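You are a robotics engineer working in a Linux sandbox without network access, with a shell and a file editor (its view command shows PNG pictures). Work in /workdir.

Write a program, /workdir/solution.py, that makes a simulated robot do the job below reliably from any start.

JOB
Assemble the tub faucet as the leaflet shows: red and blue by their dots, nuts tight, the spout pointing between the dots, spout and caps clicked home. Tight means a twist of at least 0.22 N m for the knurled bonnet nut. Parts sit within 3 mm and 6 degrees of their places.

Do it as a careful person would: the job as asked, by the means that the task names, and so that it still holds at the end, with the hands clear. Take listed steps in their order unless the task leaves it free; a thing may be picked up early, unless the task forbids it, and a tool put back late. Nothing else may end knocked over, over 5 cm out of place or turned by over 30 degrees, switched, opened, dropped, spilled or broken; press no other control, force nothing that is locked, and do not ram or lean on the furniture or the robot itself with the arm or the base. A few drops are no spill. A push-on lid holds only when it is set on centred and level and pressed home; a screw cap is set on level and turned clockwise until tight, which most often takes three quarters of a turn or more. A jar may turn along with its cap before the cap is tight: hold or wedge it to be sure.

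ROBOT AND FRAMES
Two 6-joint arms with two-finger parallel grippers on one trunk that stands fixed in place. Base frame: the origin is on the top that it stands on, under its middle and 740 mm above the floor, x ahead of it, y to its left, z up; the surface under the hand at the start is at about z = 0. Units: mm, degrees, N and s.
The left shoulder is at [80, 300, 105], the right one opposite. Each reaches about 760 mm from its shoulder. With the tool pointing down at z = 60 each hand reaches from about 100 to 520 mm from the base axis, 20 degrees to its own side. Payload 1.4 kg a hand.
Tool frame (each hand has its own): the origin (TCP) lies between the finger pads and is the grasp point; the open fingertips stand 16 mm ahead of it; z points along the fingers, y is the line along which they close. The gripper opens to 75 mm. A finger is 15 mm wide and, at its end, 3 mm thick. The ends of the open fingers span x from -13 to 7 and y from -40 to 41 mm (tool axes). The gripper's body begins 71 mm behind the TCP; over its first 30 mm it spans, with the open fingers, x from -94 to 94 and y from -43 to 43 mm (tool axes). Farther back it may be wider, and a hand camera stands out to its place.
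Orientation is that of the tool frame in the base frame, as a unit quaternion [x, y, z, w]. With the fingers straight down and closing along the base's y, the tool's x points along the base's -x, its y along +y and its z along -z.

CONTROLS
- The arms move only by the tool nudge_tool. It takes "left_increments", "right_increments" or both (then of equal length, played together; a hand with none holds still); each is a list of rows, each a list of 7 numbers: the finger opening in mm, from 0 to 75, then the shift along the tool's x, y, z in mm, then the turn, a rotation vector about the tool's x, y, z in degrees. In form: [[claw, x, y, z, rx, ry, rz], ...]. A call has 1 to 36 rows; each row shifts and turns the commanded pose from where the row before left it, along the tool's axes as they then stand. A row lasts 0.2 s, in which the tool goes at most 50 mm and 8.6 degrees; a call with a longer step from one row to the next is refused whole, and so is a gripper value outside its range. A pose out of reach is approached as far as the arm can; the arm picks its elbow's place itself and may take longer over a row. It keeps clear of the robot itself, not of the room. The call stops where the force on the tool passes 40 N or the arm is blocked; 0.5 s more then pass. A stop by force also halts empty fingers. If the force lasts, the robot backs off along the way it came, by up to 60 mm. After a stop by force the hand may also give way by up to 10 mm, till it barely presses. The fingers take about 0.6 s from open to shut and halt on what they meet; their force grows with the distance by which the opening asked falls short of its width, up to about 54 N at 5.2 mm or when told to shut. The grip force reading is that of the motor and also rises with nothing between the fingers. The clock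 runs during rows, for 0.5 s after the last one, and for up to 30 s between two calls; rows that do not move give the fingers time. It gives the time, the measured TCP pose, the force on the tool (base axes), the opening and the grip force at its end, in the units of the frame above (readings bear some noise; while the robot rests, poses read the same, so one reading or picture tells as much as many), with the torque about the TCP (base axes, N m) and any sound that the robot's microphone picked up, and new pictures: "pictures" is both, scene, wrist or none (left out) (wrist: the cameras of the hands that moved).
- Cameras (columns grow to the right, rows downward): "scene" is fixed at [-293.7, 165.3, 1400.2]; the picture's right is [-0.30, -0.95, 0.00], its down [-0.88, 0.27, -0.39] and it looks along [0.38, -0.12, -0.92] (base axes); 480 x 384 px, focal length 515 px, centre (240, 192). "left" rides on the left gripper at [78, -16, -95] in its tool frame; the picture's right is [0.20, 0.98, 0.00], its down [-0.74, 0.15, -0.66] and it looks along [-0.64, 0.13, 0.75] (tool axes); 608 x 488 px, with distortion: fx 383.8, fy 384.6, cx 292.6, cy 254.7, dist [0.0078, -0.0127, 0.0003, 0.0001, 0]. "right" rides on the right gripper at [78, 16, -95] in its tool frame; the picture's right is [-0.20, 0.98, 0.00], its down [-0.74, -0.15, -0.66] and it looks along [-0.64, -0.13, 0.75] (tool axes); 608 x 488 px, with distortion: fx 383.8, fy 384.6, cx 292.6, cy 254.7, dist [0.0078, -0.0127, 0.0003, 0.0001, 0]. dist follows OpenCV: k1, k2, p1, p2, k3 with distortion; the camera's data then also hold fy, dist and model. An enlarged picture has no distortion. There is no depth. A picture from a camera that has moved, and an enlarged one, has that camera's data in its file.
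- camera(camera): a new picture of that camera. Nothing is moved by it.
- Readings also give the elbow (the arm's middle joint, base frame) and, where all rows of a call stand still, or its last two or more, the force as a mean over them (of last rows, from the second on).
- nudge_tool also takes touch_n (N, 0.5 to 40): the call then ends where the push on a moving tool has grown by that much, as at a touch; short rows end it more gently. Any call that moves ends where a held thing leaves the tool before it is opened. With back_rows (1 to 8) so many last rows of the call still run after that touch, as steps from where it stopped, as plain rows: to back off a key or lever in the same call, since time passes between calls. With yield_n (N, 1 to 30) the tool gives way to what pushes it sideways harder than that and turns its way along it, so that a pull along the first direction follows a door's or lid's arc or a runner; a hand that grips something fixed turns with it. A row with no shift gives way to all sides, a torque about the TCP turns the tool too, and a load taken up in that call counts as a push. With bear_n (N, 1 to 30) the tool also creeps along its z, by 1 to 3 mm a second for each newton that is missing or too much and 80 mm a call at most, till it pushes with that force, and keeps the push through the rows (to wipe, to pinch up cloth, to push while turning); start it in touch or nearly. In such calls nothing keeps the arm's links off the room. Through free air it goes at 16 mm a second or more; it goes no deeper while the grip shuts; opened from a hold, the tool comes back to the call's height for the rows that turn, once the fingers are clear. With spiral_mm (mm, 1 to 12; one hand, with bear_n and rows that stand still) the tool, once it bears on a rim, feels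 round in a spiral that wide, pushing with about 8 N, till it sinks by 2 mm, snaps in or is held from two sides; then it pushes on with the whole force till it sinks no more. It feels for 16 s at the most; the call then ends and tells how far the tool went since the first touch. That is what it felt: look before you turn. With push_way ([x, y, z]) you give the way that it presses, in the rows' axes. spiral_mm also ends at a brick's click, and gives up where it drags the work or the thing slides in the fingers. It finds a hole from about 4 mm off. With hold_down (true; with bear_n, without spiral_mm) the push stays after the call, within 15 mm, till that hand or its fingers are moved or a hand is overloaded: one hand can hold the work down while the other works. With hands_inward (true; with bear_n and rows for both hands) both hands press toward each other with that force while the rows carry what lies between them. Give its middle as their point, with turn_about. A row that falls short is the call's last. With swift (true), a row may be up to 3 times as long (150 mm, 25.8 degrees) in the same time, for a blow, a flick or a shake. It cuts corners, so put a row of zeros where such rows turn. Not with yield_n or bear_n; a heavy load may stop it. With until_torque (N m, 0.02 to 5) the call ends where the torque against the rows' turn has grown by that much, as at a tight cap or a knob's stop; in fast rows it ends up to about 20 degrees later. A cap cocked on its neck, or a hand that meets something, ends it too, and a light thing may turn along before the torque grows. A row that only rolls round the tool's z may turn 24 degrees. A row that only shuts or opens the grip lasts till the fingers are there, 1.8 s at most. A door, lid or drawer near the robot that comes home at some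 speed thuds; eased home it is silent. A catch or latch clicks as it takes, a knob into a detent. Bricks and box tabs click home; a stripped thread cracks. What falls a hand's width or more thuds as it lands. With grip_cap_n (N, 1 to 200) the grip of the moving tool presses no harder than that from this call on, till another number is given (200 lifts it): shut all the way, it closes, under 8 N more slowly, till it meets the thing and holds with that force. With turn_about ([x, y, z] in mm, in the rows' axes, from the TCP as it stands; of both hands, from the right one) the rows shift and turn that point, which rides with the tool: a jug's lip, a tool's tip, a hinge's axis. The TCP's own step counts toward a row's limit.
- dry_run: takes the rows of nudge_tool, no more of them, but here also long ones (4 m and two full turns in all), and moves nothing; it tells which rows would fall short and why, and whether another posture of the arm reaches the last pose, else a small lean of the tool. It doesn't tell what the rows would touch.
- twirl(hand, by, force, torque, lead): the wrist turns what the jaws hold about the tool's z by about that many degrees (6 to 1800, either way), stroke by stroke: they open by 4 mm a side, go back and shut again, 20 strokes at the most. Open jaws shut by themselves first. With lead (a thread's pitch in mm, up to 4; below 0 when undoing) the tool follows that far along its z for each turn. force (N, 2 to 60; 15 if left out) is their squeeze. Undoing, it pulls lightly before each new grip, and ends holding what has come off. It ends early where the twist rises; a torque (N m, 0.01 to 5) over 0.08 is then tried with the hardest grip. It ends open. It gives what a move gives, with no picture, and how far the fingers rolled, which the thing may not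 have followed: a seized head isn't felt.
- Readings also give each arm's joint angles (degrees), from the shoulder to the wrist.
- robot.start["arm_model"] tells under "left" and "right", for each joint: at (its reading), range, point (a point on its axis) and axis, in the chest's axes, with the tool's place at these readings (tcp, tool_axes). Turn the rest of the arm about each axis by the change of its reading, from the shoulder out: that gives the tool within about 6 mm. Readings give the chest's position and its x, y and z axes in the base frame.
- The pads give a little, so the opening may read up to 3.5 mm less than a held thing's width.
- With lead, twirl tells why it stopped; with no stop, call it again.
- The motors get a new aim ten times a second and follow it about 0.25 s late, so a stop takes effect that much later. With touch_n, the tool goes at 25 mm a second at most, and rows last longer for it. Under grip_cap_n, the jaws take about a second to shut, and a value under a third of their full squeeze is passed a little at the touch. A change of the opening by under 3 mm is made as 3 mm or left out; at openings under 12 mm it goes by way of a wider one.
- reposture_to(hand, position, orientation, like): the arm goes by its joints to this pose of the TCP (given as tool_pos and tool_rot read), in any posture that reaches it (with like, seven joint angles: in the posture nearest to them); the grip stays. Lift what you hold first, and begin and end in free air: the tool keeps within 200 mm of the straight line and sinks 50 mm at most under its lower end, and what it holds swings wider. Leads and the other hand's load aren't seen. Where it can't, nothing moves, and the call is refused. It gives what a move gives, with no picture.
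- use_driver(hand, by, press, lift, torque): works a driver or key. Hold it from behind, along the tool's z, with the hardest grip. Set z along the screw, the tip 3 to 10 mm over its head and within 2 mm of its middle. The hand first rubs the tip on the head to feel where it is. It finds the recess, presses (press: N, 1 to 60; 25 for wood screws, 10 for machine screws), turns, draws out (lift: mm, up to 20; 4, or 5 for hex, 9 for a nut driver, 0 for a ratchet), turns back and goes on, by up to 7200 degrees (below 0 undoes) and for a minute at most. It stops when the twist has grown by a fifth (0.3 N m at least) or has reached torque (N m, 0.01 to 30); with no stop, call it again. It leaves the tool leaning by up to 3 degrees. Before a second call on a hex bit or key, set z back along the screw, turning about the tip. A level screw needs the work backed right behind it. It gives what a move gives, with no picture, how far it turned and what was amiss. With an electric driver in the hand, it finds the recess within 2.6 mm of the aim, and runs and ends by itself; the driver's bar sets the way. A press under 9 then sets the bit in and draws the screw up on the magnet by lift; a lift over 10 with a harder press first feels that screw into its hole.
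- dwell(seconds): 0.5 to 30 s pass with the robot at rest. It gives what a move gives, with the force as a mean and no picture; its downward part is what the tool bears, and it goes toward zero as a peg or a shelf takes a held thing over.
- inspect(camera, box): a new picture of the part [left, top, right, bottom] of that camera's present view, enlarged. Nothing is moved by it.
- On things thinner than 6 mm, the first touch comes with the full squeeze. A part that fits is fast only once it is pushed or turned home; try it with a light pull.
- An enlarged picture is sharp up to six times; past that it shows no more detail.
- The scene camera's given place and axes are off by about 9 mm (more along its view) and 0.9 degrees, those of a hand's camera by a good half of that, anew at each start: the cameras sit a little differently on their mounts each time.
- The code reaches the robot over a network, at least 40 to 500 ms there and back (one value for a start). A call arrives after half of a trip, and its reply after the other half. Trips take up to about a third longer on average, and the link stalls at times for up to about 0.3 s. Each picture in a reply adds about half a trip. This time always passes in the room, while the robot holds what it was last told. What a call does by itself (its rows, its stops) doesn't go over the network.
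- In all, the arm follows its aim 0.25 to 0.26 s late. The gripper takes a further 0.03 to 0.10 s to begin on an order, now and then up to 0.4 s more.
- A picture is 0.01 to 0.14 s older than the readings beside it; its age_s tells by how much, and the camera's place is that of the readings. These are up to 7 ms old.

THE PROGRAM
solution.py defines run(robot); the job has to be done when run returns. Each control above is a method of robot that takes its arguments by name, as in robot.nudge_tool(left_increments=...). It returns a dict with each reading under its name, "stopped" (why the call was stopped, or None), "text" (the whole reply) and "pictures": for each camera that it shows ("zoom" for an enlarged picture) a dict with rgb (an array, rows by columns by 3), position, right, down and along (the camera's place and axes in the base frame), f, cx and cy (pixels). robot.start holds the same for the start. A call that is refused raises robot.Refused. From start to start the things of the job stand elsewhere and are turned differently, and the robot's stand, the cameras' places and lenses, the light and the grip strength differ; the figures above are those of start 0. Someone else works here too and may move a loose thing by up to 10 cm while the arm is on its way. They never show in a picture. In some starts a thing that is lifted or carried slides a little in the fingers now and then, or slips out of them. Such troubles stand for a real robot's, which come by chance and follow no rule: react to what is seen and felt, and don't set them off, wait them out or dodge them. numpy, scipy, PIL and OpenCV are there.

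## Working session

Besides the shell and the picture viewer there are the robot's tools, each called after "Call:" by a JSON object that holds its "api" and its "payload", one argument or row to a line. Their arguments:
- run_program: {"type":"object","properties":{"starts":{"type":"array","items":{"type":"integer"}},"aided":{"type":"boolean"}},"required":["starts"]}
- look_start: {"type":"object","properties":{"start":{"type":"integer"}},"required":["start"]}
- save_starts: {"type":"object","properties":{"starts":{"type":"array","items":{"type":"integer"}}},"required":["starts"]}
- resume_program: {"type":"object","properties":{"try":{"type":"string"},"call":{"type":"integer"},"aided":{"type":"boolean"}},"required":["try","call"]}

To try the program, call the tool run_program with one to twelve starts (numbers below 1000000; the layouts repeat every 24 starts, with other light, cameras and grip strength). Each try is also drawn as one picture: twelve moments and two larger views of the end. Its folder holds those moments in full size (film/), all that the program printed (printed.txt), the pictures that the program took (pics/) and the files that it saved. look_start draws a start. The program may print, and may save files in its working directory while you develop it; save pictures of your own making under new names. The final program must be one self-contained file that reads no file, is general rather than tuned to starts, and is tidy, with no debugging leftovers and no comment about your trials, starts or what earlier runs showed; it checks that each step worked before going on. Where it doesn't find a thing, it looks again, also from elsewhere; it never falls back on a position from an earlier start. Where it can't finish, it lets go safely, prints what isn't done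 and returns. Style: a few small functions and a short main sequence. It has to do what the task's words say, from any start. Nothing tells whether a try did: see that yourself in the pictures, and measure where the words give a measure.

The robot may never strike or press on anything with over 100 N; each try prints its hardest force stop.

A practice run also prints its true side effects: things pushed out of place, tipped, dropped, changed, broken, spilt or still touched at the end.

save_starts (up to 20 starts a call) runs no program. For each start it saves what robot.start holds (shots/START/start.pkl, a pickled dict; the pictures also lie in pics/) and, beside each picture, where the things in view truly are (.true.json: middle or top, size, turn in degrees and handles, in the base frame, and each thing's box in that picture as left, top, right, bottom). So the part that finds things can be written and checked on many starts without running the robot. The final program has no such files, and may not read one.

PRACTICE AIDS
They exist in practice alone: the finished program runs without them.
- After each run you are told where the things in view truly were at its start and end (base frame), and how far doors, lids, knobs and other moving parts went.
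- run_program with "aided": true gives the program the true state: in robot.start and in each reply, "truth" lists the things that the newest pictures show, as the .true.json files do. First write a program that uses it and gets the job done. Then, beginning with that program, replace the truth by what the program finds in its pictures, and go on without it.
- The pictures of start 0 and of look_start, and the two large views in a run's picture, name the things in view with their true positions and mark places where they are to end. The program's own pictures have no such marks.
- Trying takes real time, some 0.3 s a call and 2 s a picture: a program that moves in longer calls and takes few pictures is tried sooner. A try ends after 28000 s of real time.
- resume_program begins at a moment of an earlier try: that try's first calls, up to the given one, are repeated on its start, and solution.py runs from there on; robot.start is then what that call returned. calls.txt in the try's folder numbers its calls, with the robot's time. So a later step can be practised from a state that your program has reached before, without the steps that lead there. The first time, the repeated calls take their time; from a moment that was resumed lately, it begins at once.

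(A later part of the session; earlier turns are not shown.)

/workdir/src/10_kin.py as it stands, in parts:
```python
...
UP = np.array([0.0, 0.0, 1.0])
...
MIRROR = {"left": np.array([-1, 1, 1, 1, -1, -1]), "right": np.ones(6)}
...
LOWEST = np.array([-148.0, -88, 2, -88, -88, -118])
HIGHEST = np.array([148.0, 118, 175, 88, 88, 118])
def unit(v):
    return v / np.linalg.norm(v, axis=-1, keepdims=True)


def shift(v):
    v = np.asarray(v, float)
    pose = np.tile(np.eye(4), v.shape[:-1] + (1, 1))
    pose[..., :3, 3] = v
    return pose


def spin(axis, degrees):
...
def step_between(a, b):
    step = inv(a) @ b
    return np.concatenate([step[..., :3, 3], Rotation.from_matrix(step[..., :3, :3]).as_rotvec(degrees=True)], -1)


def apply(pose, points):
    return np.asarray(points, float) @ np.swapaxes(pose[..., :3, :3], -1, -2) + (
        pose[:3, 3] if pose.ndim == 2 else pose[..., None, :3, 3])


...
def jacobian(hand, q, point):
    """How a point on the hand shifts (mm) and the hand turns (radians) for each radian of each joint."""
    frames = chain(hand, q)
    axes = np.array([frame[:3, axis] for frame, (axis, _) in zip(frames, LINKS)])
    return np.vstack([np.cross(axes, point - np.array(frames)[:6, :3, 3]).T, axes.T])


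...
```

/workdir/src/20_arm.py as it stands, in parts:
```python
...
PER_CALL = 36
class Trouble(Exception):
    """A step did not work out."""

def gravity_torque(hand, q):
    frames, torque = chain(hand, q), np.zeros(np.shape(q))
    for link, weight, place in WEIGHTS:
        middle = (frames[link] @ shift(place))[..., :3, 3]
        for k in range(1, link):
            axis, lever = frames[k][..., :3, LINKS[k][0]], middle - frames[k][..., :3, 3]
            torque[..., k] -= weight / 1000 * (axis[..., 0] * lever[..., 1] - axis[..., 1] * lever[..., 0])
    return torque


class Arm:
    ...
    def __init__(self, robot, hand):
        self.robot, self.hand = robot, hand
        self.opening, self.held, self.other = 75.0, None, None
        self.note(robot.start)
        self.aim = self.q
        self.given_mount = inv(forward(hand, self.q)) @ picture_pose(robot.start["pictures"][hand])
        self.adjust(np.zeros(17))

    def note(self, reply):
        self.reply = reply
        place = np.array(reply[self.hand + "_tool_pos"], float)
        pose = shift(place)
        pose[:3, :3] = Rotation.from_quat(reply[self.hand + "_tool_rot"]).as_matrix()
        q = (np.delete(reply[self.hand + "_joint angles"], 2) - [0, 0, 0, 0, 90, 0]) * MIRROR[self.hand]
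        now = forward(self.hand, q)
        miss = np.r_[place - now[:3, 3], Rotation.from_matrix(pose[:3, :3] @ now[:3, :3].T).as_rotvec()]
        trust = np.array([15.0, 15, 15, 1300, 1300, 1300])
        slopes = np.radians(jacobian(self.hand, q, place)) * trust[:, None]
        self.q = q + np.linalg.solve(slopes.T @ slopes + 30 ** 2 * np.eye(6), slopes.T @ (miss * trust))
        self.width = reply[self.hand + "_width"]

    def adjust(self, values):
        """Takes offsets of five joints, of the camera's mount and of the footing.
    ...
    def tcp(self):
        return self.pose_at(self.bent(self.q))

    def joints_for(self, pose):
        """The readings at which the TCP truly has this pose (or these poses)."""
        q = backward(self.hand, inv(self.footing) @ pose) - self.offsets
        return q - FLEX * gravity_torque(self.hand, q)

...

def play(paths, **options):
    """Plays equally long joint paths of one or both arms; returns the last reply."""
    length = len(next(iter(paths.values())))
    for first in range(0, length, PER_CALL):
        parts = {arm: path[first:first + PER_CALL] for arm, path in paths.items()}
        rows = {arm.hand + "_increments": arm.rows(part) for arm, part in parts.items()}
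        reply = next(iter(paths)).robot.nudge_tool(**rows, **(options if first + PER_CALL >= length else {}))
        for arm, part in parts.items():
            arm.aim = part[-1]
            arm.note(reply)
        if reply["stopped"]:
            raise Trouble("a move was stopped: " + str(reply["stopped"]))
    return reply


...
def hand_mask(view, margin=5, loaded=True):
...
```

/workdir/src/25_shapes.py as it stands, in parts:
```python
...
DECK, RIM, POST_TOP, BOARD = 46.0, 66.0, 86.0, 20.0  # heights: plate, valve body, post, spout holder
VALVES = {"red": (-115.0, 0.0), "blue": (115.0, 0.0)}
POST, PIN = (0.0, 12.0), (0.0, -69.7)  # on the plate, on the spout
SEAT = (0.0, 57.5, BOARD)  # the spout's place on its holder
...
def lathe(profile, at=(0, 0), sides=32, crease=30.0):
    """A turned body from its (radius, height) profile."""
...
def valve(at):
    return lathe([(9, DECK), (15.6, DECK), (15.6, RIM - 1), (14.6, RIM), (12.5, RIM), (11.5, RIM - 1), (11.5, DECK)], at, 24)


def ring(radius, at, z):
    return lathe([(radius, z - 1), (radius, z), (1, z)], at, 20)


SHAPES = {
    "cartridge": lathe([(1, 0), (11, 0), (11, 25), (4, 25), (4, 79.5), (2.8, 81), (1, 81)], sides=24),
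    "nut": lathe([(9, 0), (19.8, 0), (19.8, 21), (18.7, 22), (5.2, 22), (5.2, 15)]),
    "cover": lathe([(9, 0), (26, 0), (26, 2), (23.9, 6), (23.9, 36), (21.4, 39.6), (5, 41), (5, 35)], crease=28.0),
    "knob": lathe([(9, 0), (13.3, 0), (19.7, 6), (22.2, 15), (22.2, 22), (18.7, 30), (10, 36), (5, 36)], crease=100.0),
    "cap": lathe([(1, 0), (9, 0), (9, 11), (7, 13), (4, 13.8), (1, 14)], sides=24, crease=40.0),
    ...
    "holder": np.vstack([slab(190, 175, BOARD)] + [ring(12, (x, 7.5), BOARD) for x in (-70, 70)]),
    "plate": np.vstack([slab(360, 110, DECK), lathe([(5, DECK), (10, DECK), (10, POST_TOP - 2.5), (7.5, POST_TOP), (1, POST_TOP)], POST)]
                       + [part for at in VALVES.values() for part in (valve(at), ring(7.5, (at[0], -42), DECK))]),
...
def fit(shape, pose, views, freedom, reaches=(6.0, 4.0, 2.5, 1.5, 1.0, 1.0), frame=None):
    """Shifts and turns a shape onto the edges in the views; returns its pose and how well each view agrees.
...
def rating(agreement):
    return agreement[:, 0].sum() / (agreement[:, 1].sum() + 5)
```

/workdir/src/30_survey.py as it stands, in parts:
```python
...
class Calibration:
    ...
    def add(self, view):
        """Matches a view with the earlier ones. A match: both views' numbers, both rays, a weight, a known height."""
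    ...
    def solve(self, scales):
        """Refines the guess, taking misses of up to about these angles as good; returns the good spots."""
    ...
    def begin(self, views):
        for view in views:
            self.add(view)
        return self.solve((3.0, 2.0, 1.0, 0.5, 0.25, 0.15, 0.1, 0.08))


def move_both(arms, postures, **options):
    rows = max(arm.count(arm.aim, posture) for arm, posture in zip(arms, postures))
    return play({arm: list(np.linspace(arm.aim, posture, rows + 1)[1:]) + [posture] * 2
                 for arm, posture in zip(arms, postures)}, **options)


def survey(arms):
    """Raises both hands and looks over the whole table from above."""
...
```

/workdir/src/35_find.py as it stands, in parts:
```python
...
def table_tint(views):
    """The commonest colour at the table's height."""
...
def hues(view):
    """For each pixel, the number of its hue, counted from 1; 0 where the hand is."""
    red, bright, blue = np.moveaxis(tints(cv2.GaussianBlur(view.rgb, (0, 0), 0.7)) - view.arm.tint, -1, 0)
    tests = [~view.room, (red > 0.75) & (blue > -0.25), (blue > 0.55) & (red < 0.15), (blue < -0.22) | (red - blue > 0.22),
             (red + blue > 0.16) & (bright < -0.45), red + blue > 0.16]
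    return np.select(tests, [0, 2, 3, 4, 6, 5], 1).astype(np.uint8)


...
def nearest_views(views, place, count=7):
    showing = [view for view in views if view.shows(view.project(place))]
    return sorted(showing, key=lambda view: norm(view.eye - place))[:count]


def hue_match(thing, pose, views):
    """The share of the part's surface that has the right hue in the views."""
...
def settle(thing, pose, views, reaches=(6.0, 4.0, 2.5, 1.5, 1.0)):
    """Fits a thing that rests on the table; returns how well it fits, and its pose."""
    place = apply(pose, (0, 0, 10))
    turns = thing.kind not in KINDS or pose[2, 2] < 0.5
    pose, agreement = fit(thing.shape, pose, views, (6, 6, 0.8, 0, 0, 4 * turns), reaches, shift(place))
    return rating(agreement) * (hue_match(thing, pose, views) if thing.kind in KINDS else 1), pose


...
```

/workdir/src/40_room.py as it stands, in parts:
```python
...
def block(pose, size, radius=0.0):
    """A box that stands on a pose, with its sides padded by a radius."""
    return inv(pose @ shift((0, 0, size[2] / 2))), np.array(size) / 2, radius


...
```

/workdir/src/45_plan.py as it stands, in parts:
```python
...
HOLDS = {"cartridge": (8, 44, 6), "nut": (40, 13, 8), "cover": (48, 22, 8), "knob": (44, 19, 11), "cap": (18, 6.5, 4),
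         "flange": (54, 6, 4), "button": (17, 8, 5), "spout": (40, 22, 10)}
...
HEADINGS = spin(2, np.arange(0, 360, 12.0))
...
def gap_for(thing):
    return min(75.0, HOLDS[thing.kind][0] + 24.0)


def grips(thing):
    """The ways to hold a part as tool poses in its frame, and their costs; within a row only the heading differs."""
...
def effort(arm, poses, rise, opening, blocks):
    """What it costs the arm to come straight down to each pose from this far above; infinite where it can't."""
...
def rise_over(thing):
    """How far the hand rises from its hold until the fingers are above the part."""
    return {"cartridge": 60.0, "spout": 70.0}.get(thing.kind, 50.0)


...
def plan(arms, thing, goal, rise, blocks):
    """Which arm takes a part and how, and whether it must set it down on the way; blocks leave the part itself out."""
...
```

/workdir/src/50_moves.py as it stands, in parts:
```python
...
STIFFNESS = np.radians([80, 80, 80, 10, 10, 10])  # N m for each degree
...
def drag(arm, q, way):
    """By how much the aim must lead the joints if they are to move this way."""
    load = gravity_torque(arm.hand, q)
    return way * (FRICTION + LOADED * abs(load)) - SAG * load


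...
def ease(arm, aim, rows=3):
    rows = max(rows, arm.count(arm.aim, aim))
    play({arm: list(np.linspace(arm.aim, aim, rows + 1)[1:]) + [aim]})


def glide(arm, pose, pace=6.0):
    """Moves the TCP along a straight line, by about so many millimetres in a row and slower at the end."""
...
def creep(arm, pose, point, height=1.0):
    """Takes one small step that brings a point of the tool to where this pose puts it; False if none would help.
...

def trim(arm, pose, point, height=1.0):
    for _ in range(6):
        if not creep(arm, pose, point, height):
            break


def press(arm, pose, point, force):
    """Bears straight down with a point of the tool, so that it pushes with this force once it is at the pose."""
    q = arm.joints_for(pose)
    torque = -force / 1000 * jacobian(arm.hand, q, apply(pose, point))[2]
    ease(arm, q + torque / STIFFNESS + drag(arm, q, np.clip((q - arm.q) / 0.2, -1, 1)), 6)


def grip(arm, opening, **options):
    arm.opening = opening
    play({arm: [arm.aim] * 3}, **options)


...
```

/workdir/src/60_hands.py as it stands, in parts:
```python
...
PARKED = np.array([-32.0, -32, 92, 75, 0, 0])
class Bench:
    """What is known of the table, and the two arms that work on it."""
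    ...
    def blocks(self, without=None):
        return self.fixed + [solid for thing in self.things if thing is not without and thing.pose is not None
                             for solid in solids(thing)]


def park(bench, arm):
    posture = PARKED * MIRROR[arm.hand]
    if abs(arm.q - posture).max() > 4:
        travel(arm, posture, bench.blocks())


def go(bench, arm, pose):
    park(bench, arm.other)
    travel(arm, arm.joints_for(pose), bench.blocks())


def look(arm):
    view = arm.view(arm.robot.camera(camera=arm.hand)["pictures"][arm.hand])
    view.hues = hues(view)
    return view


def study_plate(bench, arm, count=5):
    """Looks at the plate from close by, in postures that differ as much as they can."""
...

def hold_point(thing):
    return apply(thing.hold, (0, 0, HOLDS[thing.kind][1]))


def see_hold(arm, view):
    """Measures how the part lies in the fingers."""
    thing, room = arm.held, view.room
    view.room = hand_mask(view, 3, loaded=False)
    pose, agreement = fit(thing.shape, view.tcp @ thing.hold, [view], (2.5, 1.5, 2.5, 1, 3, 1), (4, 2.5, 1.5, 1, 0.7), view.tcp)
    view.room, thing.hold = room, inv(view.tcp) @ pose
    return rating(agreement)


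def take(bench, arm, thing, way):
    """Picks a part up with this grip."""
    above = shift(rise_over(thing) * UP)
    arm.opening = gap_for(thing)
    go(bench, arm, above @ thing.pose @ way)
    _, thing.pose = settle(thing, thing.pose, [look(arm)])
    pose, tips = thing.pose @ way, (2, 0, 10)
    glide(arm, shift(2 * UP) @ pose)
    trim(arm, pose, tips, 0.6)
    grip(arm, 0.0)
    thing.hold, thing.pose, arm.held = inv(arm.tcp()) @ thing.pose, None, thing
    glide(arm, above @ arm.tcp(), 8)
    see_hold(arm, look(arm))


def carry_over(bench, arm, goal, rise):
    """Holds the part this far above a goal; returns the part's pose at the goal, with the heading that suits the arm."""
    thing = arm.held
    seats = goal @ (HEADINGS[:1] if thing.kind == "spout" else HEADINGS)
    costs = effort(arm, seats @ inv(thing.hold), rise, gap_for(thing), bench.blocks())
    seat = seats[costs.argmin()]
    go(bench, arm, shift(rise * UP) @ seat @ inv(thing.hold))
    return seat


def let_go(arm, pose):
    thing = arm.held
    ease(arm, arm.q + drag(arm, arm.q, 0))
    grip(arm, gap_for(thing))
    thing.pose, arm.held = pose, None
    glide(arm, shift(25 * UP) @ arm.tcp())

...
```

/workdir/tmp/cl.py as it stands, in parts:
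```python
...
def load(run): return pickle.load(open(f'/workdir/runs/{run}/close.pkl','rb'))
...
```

```bash
cd /workdir && python3 - <<'E'
import re
def sub(f,a,b):
    s=open(f).read();assert s.count(a)==1,(f,a,s.count(a));open(f,'w').write(s.replace(a,b))
sub('src/20_arm.py','''def play(paths, **options):
    """Plays equally long joint paths of one or both arms; returns the last reply."""
    length = len(next(iter(paths.values())))
    for first in range(0, length, PER_CALL):
        parts = {arm: path[first:first + PER_CALL] for arm, path in paths.items()}
        rows = {arm.hand + "_increments": arm.rows(part) for arm, part in parts.items()}
        reply = next(iter(paths)).robot.nudge_tool(**rows, **(options if first + PER_CALL >= length else {}))
        for arm, part in parts.items():
            arm.aim = part[-1]
            arm.note(reply)
        if reply["stopped"]:
            raise Trouble("a move was stopped: " + str(reply["stopped"]))
    return reply
''','''def play(paths, **options):
    """Plays equally long joint paths of one or both arms; returns the last reply."""
    length = len(next(iter(paths.values())))
    for first in range(0, length, PER_CALL):
        parts = {arm: np.clip(path[first:first + PER_CALL], LOWEST + 0.1, HIGHEST - 0.1) for arm, path in paths.items()}
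        rows = {arm.hand + "_increments": arm.rows(part) for arm, part in parts.items()}
        reply = next(iter(paths)).robot.nudge_tool(**rows, **(options if first + PER_CALL >= length else {}))
        for arm, part in parts.items():
            arm.note(reply)
            arm.aim = arm.q if reply["stopped"] else part[-1]
        if reply["stopped"]:
            raise Stopped("a move was " + str(reply["stopped"]))
    return reply
''')
sub('src/20_arm.py','''

def gravity_torque''','''

class Stopped(Trouble):
    """The robot ended a move before its last row."""


def gravity_torque''')
sub('src/20_arm.py','''        self.width = reply[self.hand + "_width"]
''','''        self.width = reply[self.hand + "_width"]
        self.clicks += "click" in reply["text"]
''')
sub('src/20_arm.py','self.opening, self.held, self.other = 75.0, None, None','self.opening, self.held, self.other, self.clicks = 75.0, None, None, 0')
sub('src/25_shapes.py','''def ring(radius, at, z):''','''def post(at):
    return lathe([(5, DECK), (10, DECK), (10, POST_TOP - 2.5), (7.5, POST_TOP), (1, POST_TOP)], at)


def ring(radius, at, z):''')
sub('src/25_shapes.py','''lathe([(5, DECK), (10, DECK), (10, POST_TOP - 2.5), (7.5, POST_TOP), (1, POST_TOP)], POST)]''','post(POST)]')
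sub('src/50_moves.py','''def press(arm, pose, point, force):
    """Bears straight down with a point of the tool, so that it pushes with this force once it is at the pose."""
    q = arm.joints_for(pose)
    torque = -force / 1000 * jacobian(arm.hand, q, apply(pose, point))[2]
    ease(arm, q + torque / STIFFNESS + drag(arm, q, np.clip((q - arm.q) / 0.2, -1, 1)), 6)
''','''def bear(arm, pose, point, force=0.0, moment=0.0):
    """Aims beyond a pose, so that the tool pushes down (N) and twists clockwise (N m) at a point once it is there."""
    q = arm.joints_for(pose)
    slopes = jacobian(arm.hand, q, apply(pose, point))
    torque = -force / 1000 * slopes[2] - moment * slopes[5]
    ease(arm, q + torque / STIFFNESS + drag(arm, q, np.clip((q - arm.q) / 0.2, -1, 1)), 6)


def relax(arm):
    ease(arm, arm.q + drag(arm, arm.q, 0))
''')
sub('src/50_moves.py','''def trim(arm, pose, point, height=1.0):
    for _ in range(6):''','''def trim(arm, pose, point, height=1.0, steps=6):
    for _ in range(steps):''')
s=open('src/60_hands.py').read()
s=s[:s.index('def hold_point')]+'''def see_hold(arm, view):
    """Measures how the part lies in the fingers, where it may have slid or turned."""
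    thing, room = arm.held, view.room
    view.room, pose, found = hand_mask(view, 3, loaded=False), view.tcp @ thing.hold, []
    for drop, tilt in itertools.product((0, 5, 10, 15), (0, -10, 10)):
        guess = shift(-drop * UP) @ view.tcp @ spin(1, tilt) @ thing.hold
        pose, agreement = fit(thing.shape, guess, [view], (2.5, 1.5, 2.5, 1, 3, 1), (4, 2.5, 1.5, 1, 0.7), view.tcp)
        found.append((rating(agreement) * (1.1 if drop == tilt == 0 else 1.0), inv(view.tcp) @ pose))
    rated, thing.hold = max(found, key=lambda entry: entry[0])
    view.load = apply(thing.hold, thing.shape[:, :3])
    view.room = hand_mask(view, 3)
    return rated


def check_hold(arm):
    if arm.width < HOLDS[arm.held.kind][0] - 5:
        thing, arm.held = arm.held, None
        raise Trouble(f"the {thing.name} is not in the fingers")


def take(bench, arm, thing, way):
    """Picks a part up with this grip."""
    above = shift(rise_over(thing) * UP)
    arm.opening = gap_for(thing)
    go(bench, arm, above @ thing.pose @ way)
    rated, thing.pose = settle(thing, thing.pose, [look(arm)])
    if rated < 0.15:
        raise Trouble(f"the {thing.name} is no longer where it was")
    pose, tips = thing.pose @ way, (2, 0, 10)
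    glide(arm, shift(2 * UP) @ pose)
    trim(arm, pose, tips, 0.6)
    grip(arm, 0.0)
    thing.hold, thing.pose, arm.held = inv(arm.tcp()) @ thing.pose, None, thing
    check_hold(arm)
    glide(arm, above @ arm.tcp(), 8)
    see_hold(arm, look(arm))


def best_seat(bench, arm, goal, rise):
    """The held part's pose at a goal, with the heading that suits the arm."""
    thing = arm.held
    seats = goal @ (HEADINGS[:1] if thing.kind == "spout" else HEADINGS)
    return seats[effort(arm, seats @ inv(thing.hold), rise, gap_for(thing), bench.blocks()).argmin()]


def let_go(arm, pose):
    thing = arm.held
    relax(arm)
    grip(arm, gap_for(thing))
    thing.pose, arm.held = pose, None
    glide(arm, shift(25 * UP) @ arm.tcp())


def fetch(bench, thing, goal, rise):
    """Gets a part into the hand that can bring it to its goal; returns that arm."""
    for _ in range(3):
        arm, way, spot, _ = plan(bench.arms, thing, goal, rise, bench.blocks(thing))
        take(bench, arm, thing, way)
        if spot is None:
            return arm
        seat = best_seat(bench, arm, spot, rise_over(thing))
        go(bench, arm, shift(rise_over(thing) * UP) @ seat @ inv(thing.hold))
        see_hold(arm, look(arm))
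        glide(arm, shift(-UP) @ seat @ inv(thing.hold))
        let_go(arm, seat)
'''
open('src/60_hands.py','w').write(s)
open('src/70_job.py','w').write('''# ---------------------------------------------------------------- putting the parts on

# For each part: the height of its seat and of its peg's top, how deep in the part the peg meets its hole, and the pushes (N).
FITS = {"cartridge": (50, RIM, 0, (8, 14, 20, 26)), "nut": (62, 131, 17, (5,)), "cover": (DECK, 131, 38, (6,)),
        "knob": (87, 131, 0, (6, 12)), "cap": (123, 131, 0, (8, 14, 20, 26, 32)), "flange": (DECK, POST_TOP, 0, (6,)),
        "spout": (57, POST_TOP, 0, (8, 14, 20, 26, 32)), "button": (167, 177.5, 0, (8, 14, 20, 26, 32))}
TRIES = ((0, 0), (2.5, 0), (-2.5, 0), (0, 2.5), (0, -2.5), (5, 0), (-5, 0), (3, 3), (-3, -3), (3, -3), (-3, 3))


def goal_of(bench, thing):
    at = VALVES.get(thing.colour, np.add(POST, PIN) if thing.kind == "button" else POST)
    return bench.plate.pose @ shift((*at, FITS[thing.kind][0]))


def peg_of(bench, thing):
    """The edges of what a part goes on, in the frame of the part's seat."""
    def above(kind, foot, lowest):
        shape = SHAPES[kind] + np.r_[0, 0, foot, np.zeros(11)]
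        return shape[shape[:, 2] > lowest]

    if thing.kind == "button":
        shape = above("spout", 57, 150) - np.r_[PIN, np.zeros(12)]
    elif thing.kind in ("flange", "spout"):
        shape = post((0, 0))
    elif thing.kind == "cartridge":
        shape = valve((0, 0))
    else:
        shape = above("cartridge", 50, {"nut": RIM, "cover": 80, "knob": 87, "cap": 123}[thing.kind])
    return shape - np.r_[0, 0, FITS[thing.kind][0], np.zeros(11)]


def sight(bench, arm, seat, rise):
    """Holds the part where the camera sees it and its peg; returns the seat as seen and the level way to the camera."""
    thing = arm.held
    toward = (seat @ inv(thing.hold) @ arm.mount - seat)[:3, 3]
    ahead = unit(toward * [1, 1, 0])
    back = max(0.0, HOLDS[thing.kind][0] / 2 + 18 - 20 * (toward @ ahead) / max(toward[2], 1.0))
    go(bench, arm, shift(rise * UP - back * ahead) @ seat @ inv(thing.hold))
    check_hold(arm)
    view = look(arm)
    see_hold(arm, view)
    wobble = 2.5 * (thing.kind == "nut")
    seen, agreement = fit(peg_of(bench, thing), seat, [view], (2, 2, 0.7, wobble, wobble, 0), (4, 2.5, 1.5, 1, 0.7))
    top = (0, 0, FITS[thing.kind][1] - FITS[thing.kind][0])
    return shift((apply(seen, top) - apply(seat, top)) * [1, 1, 0]) @ seat, ahead


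def height_over(arm, seat):
    return (arm.tcp() @ arm.held.hold)[2, 3] - seat[2, 3]


def enter(arm, seat, entry):
    """Tries to bring the held part onto its peg; True if it sank past the height at which it meets the peg."""
    thing = arm.held
    mouth = apply(thing.hold, (0, 0, FITS[thing.kind][2]))
    poses = [shift((entry + z) * UP) @ seat @ inv(thing.hold) for z in (5, 3.5, -1, -5)]
    glide(arm, poses[0])
    trim(arm, poses[1], mouth, 1.5)
    for pose in poses[2:]:
        creep(arm, pose, mouth)
    if height_over(arm, seat) > entry - 4:
        bear(arm, poses[2], mouth, 7)
    return height_over(arm, seat) < entry - 3.5


def push_home(arm, seat):
    thing = arm.held
    mouth = apply(thing.hold, (0, 0, FITS[thing.kind][2]))
    glide(arm, seat @ inv(thing.hold), 4)
    for force in FITS[thing.kind][3]:
        clicks, pose = arm.clicks, shift(max(0.0, height_over(arm, seat) - 2) * UP) @ seat @ inv(thing.hold)
        bear(arm, pose, mouth, force)
        if arm.clicks > clicks:
            break


def put_on(bench, thing):
    low, top, depth, _ = FITS[thing.kind]
    goal, rise = goal_of(bench, thing), top - low + 20
    arm = fetch(bench, thing, goal, rise)
    seat, ahead = sight(bench, arm, best_seat(bench, arm, goal, rise), rise)
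    for forth, aside in TRIES:
        tried = shift(forth * ahead + aside * np.cross(UP, ahead)) @ seat
        if enter(arm, tried, top - low - depth):
            break
        glide(arm, shift(7 * UP) @ arm.tcp())
        check_hold(arm)
        see_hold(arm, look(arm))
    else:
        raise Trouble(f"the {thing.name} does not go onto its peg")
    push_home(arm, tried if thing.kind != "nut" else shift(((goal - seat)[:3, 3]) * 0) @ tried)
    let_go(arm, goal)
    return arm


def stroke_for(bench, nut):
    """The arm and the tool poses, in clockwise order, of the longest turn that can be given to the nut."""
    poses, costs = grips(nut)
    found = []
    for arm in bench.arms:
        free = effort(arm, nut.pose @ poses, 12, 58, bench.blocks()) < 11
        for row, first in zip(*np.nonzero(free & ~np.roll(free, -1, 1))):
            order = (first - np.arange(len(HEADINGS))) % len(HEADINGS)
            count = free[row, order].argmin()
            found.append((min(count, 15) - 3 * costs[row], arm, poses[row, first], 12.0 * (min(count, 15) - 1)))
    return max(found, key=lambda entry: entry[0])[1:]


def tighten(bench, nut):
    arm, way, span = stroke_for(bench, nut)
    turned = lambda angle: nut.pose @ spin(2, -angle) @ way
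    middle, arm.opening = apply(inv(way), (0, 0, HOLDS["nut"][1])), 58.0
    go(bench, arm, shift(12 * UP) @ turned(0))
    glide(arm, turned(0))
    total, tight = 0, False
    while total < 2000 and not tight:
        trim(arm, turned(0), middle, 1.0, 2)
        grip(arm, 0.0, grip_cap_n=15)
        for angles in np.array_split(np.arange(6, span + 1, 6), int(span / 45) + 1):
            try:
                follow(arm, arm.joints_for(turned(angles)))
            except Stopped:
                tight = True
            total += 6 * len(angles)
            tight = tight or arm.reply[arm.hand + "_wrist_torque"][2] > 0.3
            if tight:
                break
        if tight:
            EXPERIMENT(arm, middle)
        relax(arm)
        grip(arm, 58.0, grip_cap_n=200)
        if not tight:
            nut.pose[2, 3] = max(nut.pose[2, 3] - span / 240, 58)
            follow(arm, arm.joints_for(turned(np.linspace(span - 7, 0, int(span / 7)))))
    glide(arm, shift(15 * UP) @ arm.tcp())
''')
open('dev.py','w').write('''import pickle,time,os,traceback,functools
np.set_printoptions(precision=1,suppress=True,linewidth=200)
def log(*a): print(*a,file=open('log.txt','a'))
class Spy:
    def __init__(s,r): s.r=r;s.start=r.start;s.Refused=r.Refused;s.n=0;s.truth={};s.now=[];s.t=0;s.see(r.start)
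    def see(s,o):
        s.t=o.get('time',s.t)
        if o.get('truth'): s.now=o['truth']
        for t in o.get('truth') or []: s.truth[(t['name'],tuple(t['centre']))]=t
    def __getattr__(s,k):
        def f(**kw):
            try: o=getattr(s.r,k)(**kw)
            except s.Refused as e: log('   ! REFUSED',s.n,k,e);raise
            s.n+=1;s.see(o)
            odd=[l for l in o['text'].split('\\n') if not l.startswith(('left_','right_','time','chest','taken','left joints','right joints'))]
            if odd: log('   !',s.n,k,odd)
            return o
        return f
KIND={'valve cartridge':'cartridge','valve cover':'cover','crystal knob':'knob','spout flange':'flange','knurled bonnet nut':'nut','index cap':'cap','diverter button':'button','arched spout':'spout','spout holder':'holder','faucet deck plate':'plate'}
def state(a,tag,want=None):
    r=a.reply;T=a.tcp();P=T@a.held.hold if a.held else T
    log(f'  [{a.robot.n}] {tag}',P[:3,3],'' if want is None else f'miss {P[:3,3]-want[:3,3]}','F',r[a.hand+'_wrist_force'],r[a.hand+'_wrist_torque'][2],'w',a.width)
def near_truth(rb,kind,p):
    c=[t for t in rb.now if KIND.get(t['name'])==kind]
    if not c: return None
    t=min(c,key=lambda t:norm(np.array(t['centre'])-p));return t['centre'],t['foot_top_z'],t['tilt'],t['yaw']
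def tilt_of(P): return round(float(np.degrees(np.arccos(np.clip(P[2,2],-1,1)))),1)
def plain(o): return {k:v for k,v in vars(o).items() if k not in('robot','other','held','reply','shape')}
def save(b,tag):
    rb=b.arms[0].robot
    pickle.dump((rb.n,b.calibration.guess,[plain(a) for a in b.arms],[plain(t) for t in b.things],b.fixed,[a.held and b.things.index(a.held) for a in b.arms]),open(f'{tag}.pkl','wb'));log('SAVED',tag,rb.n,'t',rb.t,'cpu',round(time.process_time()))
def restore(rb,f):
    start=rb.start;rb.start=pickle.load(open('/workdir/shots/0/start.pkl','rb'));b=Bench(rb);rb.start=start
    rb.n,b.calibration.guess,A,T,b.fixed,H=pickle.load(open(f,'rb'))
    for o,d in zip(b.arms+b.things,A+T): vars(o).update(d)
    for a,h in zip(b.arms,H): a.held=None if h is None else b.things[h]
    return b
def truth_things(b,views):
    rb=b.arms[0].robot
    for t in rb.truth.values():
        k=KIND.get(t['name']);T=shift(np.array(t['centre'])*[1,1,0])@spin(2,t['yaw'])
        if k:
            c=[th for th in b.things if th.kind==k and th.pose is None]
            if not c: continue
            th=max(c,key=lambda th:hue_match(th,T,nearest_views(views,T[:3,3]))) if k in('cap','cartridge') else c[0];th.pose=T@shift(SEAT) if k=='spout' else T
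        elif t['name']=='leaflet': b.fixed.append(block(T@shift((0,-96,0))@spin(0,-20)@shift((0,30,0)),(420,60,280)))
def after(name):
    def deco(g):
        f=globals().get(name)
        if f is None: return
        def w(*a,**k):
            r=f(*a,**k);g(r,*a,**k);return r
        globals()[name]=w
    return deco
@after('see_hold')
def _(r,a,v):
    P=v.tcp@a.held.hold;c=apply(P,(0,0,getattr(a.held,'height',0)/2));t=near_truth(a.robot,a.held.kind,c)
    log(f'  [{a.robot.n}] inhand {r:.2f}',c,'tilt',tilt_of(P),'tcp in part',inv(a.held.hold)[2,3].round(1),'' if t is None else f'err {c-t[0]} true tilt {t[2]}')
@after('plan')
def _(r,arms,th,*a): log(' plan',th.name,r[0].hand,'lean',np.degrees(np.arctan2(r[1][2,0],-r[1][2,2])).round(),'relay',None if r[2] is None else r[2][:2,3],'cost',round(r[3],1))
@after('sight')
def _(r,b,a,seat,rise): log('  sight',r[0][:3,3],'moved',(r[0]-seat)[:2,3],'ahead',r[1][:2])
@after('enter')
def _(r,a,seat,entry): state(a,f'enter {r}',shift(entry*UP)@seat)
@after('bear')
def _(r,a,pose,pt,force=0,moment=0): state(a,f'bear {force} {moment}',pose@a.held.hold if a.held else pose)
@after('let_go')
def _(r,a,pose):
    if a.robot.truth: look(a);log('  truth after',[(KIND[t['name']],t['centre'],t['foot_top_z'],t['tilt']) for t in a.robot.now if t['name'] in KIND and norm(np.array(t['centre'])[:2]-pose[:2,3])<(30 if 'spout' not in t['name'] else 80)],pose[:3,3])
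@after('stroke_for')
def _(r,*a): log(' stroke',r[0].hand,'lean',np.degrees(np.arctan2(r[1][2,0],-r[1][2,2])).round(),'span',r[2])
''')
open('exp_a.py','w').write('''def EXPERIMENT(a,mid):
    rb=a.robot;state(a,'tight?');relax(a);grip(a,0.,grip_cap_n=200)
    for M in (0.2,0.3,0.4,0.5,0.5,0.6):
        T=a.tcp();bear(a,T@shift(mid)@inv(T)@inv(T@shift(mid)@inv(T))@T,mid,0,M+0.16);look(a);log('     turned',step_between(T,a.tcp())[5].round(1),'lead',a.aim-a.q,near_truth(rb,'nut',a.tcp()[:3,3]),near_truth(rb,'plate',a.tcp()[:3,3]))
_follow=follow
def follow(a,p):
    _follow(a,p)
    if a.opening==0 and not a.held: log('    twist',a.reply[a.hand+'_wrist_torque'][2],'lead6',(a.aim-a.q)[5].round(1))
def steps(b,skip=0):
    rb=b.arms[0].robot
    for th in b.things[skip:13]:
        log(th.name)
        for k in range(2):
            try: put_on(b,th);break
            except Trouble as e:
                log('TROUBLE',e)
                if any(a.held for a in b.arms) or k or th.pose is None: raise
                c=[t for t in rb.now if KIND.get(t['name'])==th.kind and t['foot_top_z'][0]<3];t=min(c,key=lambda t:norm(t['centre']-th.pose[:3,3]));th.pose[:2,3]=t['centre'][:2]
        save(b,th.name.replace(' ','_'))
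        if th.kind=='nut': tighten(b,th);save(b,'tight_'+th.colour)
    for a in b.arms: park(b,a)
def run(robot):
    rb=Spy(robot);b=Bench(rb);arms=b.arms
    views=survey(arms);b.calibration.begin(views)
    for a in arms: a.tint=table_tint([v for v in views if v.arm is a]);a.opening=60.
    for v in views: v.hues=hues(v)
    truth_things(b,views);plate=b.plate
    move_both(arms,[PARKED*MIRROR[a.hand] for a in arms])
    for a in arms: study_plate(b,a)
    b.calibration.solve((0.4,0.2,0.12,0.08))
    p,ag=fit(plate.shape,plate.pose,b.calibration.views[22:],(3,3,1,0,0,1));log('plate',step_between(plate.pose,p),rating(ag));plate.pose=p
    save(b,'found')
    try: steps(b)
    except Exception: log(traceback.format_exc())
''')
E
python3 build.py dev.py exp_a.py
```

```text
1360 lines
```

Call:
{"api": "run_program", "payload": {
  "starts": [2,7,9,12],
  "aided": true
}}

```text
start 2: the program ran to its end; ended at 762 s after 364 calls; force stops 1, the hardest at 44 N; side effects: tf bell1 is still touched; picture: runs/014_start2/film.png
truly, at the start (base frame, mm): faucet deck plate middle [306.0, 187.0, 43.0], turned -92.0 degrees; valve cartridge middle [89.0, 419.0, 41.0], turned 2.0 degrees; valve cover middle [457.0, -238.0, 21.0], turned 16.0 degrees; crystal knob middle [195.0, 77.0, 18.0], turned -143.0 degrees; valve cartridge middle [445.0, 373.0, 41.0], turned -169.0 degrees; valve cover middle [40.0, -101.0, 21.0], turned -109.0 degrees; crystal knob middle [288.0, -311.0, 18.0], turned 107.0 degrees; spout flange middle [489.0, 5.0, 6.0], turned 157.0 degrees; knurled bonnet nut middle [241.0, -74.0, 11.0], turned -120.0 degrees; knurled bonnet nut middle [433.0, -160.0, 11.0], turned -101.0 degrees; arched spout middle [340.0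, 551.0, 80.0], turned -93.0 degrees; leaflet middle [648.0, 206.0, 133.0], turned -89.0 degrees; spout holder middle [340.0, 551.0, 44.0], turned -93.0 degrees
truly, at the end (base frame, mm): faucet deck plate middle [306.0, 187.0, 43.0], turned -92.0 degrees; valve cartridge middle [309.0, 302.0, 90.0], turned -19.0 degrees; valve cover middle [308.0, 301.0, 67.0], turned 125.0 degrees; crystal knob middle [195.0, 77.0, 18.0], turned -143.0 degrees; valve cartridge middle [303.0, 72.0, 90.0], turned 136.0 degrees; valve cover middle [291.0, 105.0, 108.0], turned -17.0 degrees; crystal knob middle [288.0, -311.0, 18.0], turned 107.0 degrees; spout flange middle [489.0, 5.0, 6.0], turned 157.0 degrees; knurled bonnet nut middle [303.0, 72.0, 69.0], turned -49.0 degrees; arched spout middle [340.0, 551.0, 80.0], turned -93.0 degrees; diverter button middle [518.0, 212.0, 9.0], turned 44.0 degrees; leaflet middle [648.0, 206.0, 133.0], turned -89.0 degrees

start 7: the program ran to its end; ended at 477 s after 196 calls; force stops 0; side effects: none; picture: runs/014_start7/film.png
truly, at the start (base frame, mm): faucet deck plate middle [305.0, 210.0, 43.0], turned -89.0 degrees; valve cartridge middle [192.0, 208.0, 41.0], turned -2.0 degrees; valve cover middle [66.0, 143.0, 21.0], turned 3.0 degrees; crystal knob middle [432.0, 140.0, 18.0], turned 79.0 degrees; valve cartridge middle [410.0, 250.0, 41.0], turned -58.0 degrees; valve cover middle [468.0, -278.0, 21.0], turned -169.0 degrees; crystal knob middle [258.0, -159.0, 18.0], turned 126.0 degrees; knurled bonnet nut middle [165.0, 11.0, 11.0], turned 1.0 degrees; index cap middle [273.0, -92.0, 7.0], turned 164.0 degrees; knurled bonnet nut middle [392.0, -180.0, 11.0], turned -138.0 degrees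; index cap middle [444.0, -30.0, 7.0], turned -111.0 degrees; arched spout middle [409.0, 526.0, 80.0], turned -99.0 degrees; diverter button middle [143.0, 95.0, 9.0], turned -1.0 degrees; spout holder middle [409.0, 526.0, 44.0], turned -99.0 degrees; leaflet middle [612.0, 132.0, 133.0], turned -93.0 degrees
truly, at the end (base frame, mm): faucet deck plate middle [304.0, 210.0, 43.0], turned -89.0 degrees; valve cartridge middle [302.0, 325.0, 90.0], turned 67.0 degrees; valve cover middle [66.0, 143.0, 21.0], turned 3.0 degrees; crystal knob middle [432.0, 140.0, 18.0], turned 79.0 degrees; valve cartridge middle [306.0, 96.0, 91.0], turned -89.0 degrees; valve cover middle [468.0, -278.0, 21.0], turned -169.0 degrees; spout flange middle [624.0, -164.0, 6.0], turned -20.0 degrees; knurled bonnet nut middle [302.0, 325.0, 69.0], turned 74.0 degrees; knurled bonnet nut middle [392.0, -180.0, 11.0], turned -138.0 degrees; index cap middle [444.0, -30.0, 7.0], turned -111.0 degrees; arched spout middle [409.0, 526.0, 80.0], turned -99.0 degrees; diverter button middle [143.0, 95.0, 9.0], turned -1.0 degrees; spout holder middle [409.0, 526.0, 44.0], turned -99.0 degrees; leaflet middle [612.0, 132.0, 133.0], turned -93.0 degrees

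start 9: the program ran to its end; ended at 401 s after 184 calls; force stops 0; side effects: none; picture: runs/014_start9/film.png
truly, at the start (base frame, mm): faucet deck plate middle [283.0, 110.0, 43.0], turned 177.0 degrees; valve cartridge middle [251.0, 358.0, 41.0], turned 19.0 degrees; valve cover middle [555.0, -164.0, 21.0], turned -115.0 degrees; crystal knob middle [264.0, 259.0, 18.0], turned 18.0 degrees; valve cover middle [131.0, -205.0, 21.0], turned 62.0 degrees; crystal knob middle [378.0, -219.0, 18.0], turned 78.0 degrees; spout flange middle [108.0, -61.0, 6.0], turned -22.0 degrees; knurled bonnet nut middle [222.0, -57.0, 11.0], turned -150.0 degrees; index cap middle [223.0, -135.0, 7.0], turned -71.0 degrees; knurled bonnet nut middle [290.0, -286.0, 11.0], turned -77.0 degrees; index cap middle [259.0, -203.0, 7.0], turned -39.0 degrees; arched spout middle [354.0, 519.0, 80.0], turned -94.0 degrees; diverter button middle [203.0, 546.0, 9.0], turned -155.0 degrees; spout holder middle [354.0, 519.0, 44.0], turned -94.0 degrees; leaflet middle [596.0, 117.0, 133.0], turned -91.0 degrees
truly, at the end (base frame, mm): faucet deck plate middle [283.0, 110.0, 43.0], turned 177.0 degrees; valve cartridge middle [398.0, 104.0, 90.0], turned -28.0 degrees; valve cover middle [555.0, -164.0, 21.0], turned -115.0 degrees; crystal knob middle [264.0, 259.0, 18.0], turned 18.0 degrees; valve cartridge middle [168.0, 115.0, 91.0], turned -145.0 degrees; valve cover middle [131.0, -205.0, 21.0], turned 62.0 degrees; crystal knob middle [378.0, -219.0, 18.0], turned 78.0 degrees; spout flange middle [108.0, -61.0, 6.0], turned -22.0 degrees; knurled bonnet nut middle [398.0, 105.0, 69.0], turned -134.0 degrees; index cap middle [223.0,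 -135.0, 7.0], turned -71.0 degrees; knurled bonnet nut middle [290.0, -286.0, 11.0], turned -77.0 degrees; index cap middle [259.0, -203.0, 7.0], turned -39.0 degrees; arched spout middle [354.0, 519.0, 80.0], turned -94.0 degrees; diverter button middle [203.0, 546.0, 9.0], turned -155.0 degrees; leaflet middle [596.0, 117.0, 133.0], turned -91.0 degrees; spout holder middle [354.0, 519.0, 44.0], turned -94.0 degrees

start 12: the program ran to its end; ended at 959 s after 507 calls; force stops 0; side effects: tf knob0 is still touched; picture: runs/014_start12/film.png
truly, at the start (base frame, mm): faucet deck plate middle [320.0, 218.0, 43.0], turned -93.0 degrees; valve cartridge middle [418.0, 285.0, 41.0], turned -35.0 degrees; valve cover middle [438.0, 144.0, 21.0], turned 88.0 degrees; crystal knob middle [134.0, 95.0, 18.0], turned 179.0 degrees; valve cartridge middle [456.0, 401.0, 41.0], turned 42.0 degrees; valve cover middle [549.0, -103.0, 21.0], turned -159.0 degrees; crystal knob middle [392.0, -187.0, 18.0], turned -26.0 degrees; spout flange middle [548.0, -214.0, 6.0], turned 42.0 degrees; knurled bonnet nut middle [279.0, -93.0, 11.0], turned -115.0 degrees; arched spout middle [375.0, 567.0, 80.0], turned -98.0 degrees; leaflet middle [604.0, 201.0, 133.0], turned -86.0 degrees; spout holder middle [375.0, 567.0, 44.0], turned -98.0 degrees
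truly, at the end (base frame, mm): faucet deck plate middle [320.0, 218.0, 43.0], turned -93.0 degrees; valve cartridge middle [326.0, 333.0, 90.0], turned -34.0 degrees; valve cover middle [326.0, 332.0, 67.0], turned 111.0 degrees; crystal knob middle [333.0, 331.0, 154.0], turned -118.0 degrees; valve cover middle [314.0, 104.0, 67.0], turned -117.0 degrees; spout flange middle [548.0, -214.0, 6.0], turned 42.0 degrees; knurled bonnet nut middle [326.0, 333.0, 69.0], turned -60.0 degrees; arched spout middle [375.0, 567.0, 80.0], turned -98.0 degrees; spout holder middle [375.0, 567.0, 44.0], turned -98.0 degrees; leaflet middle [604.0, 201.0, 133.0], turned -86.0 degrees
```

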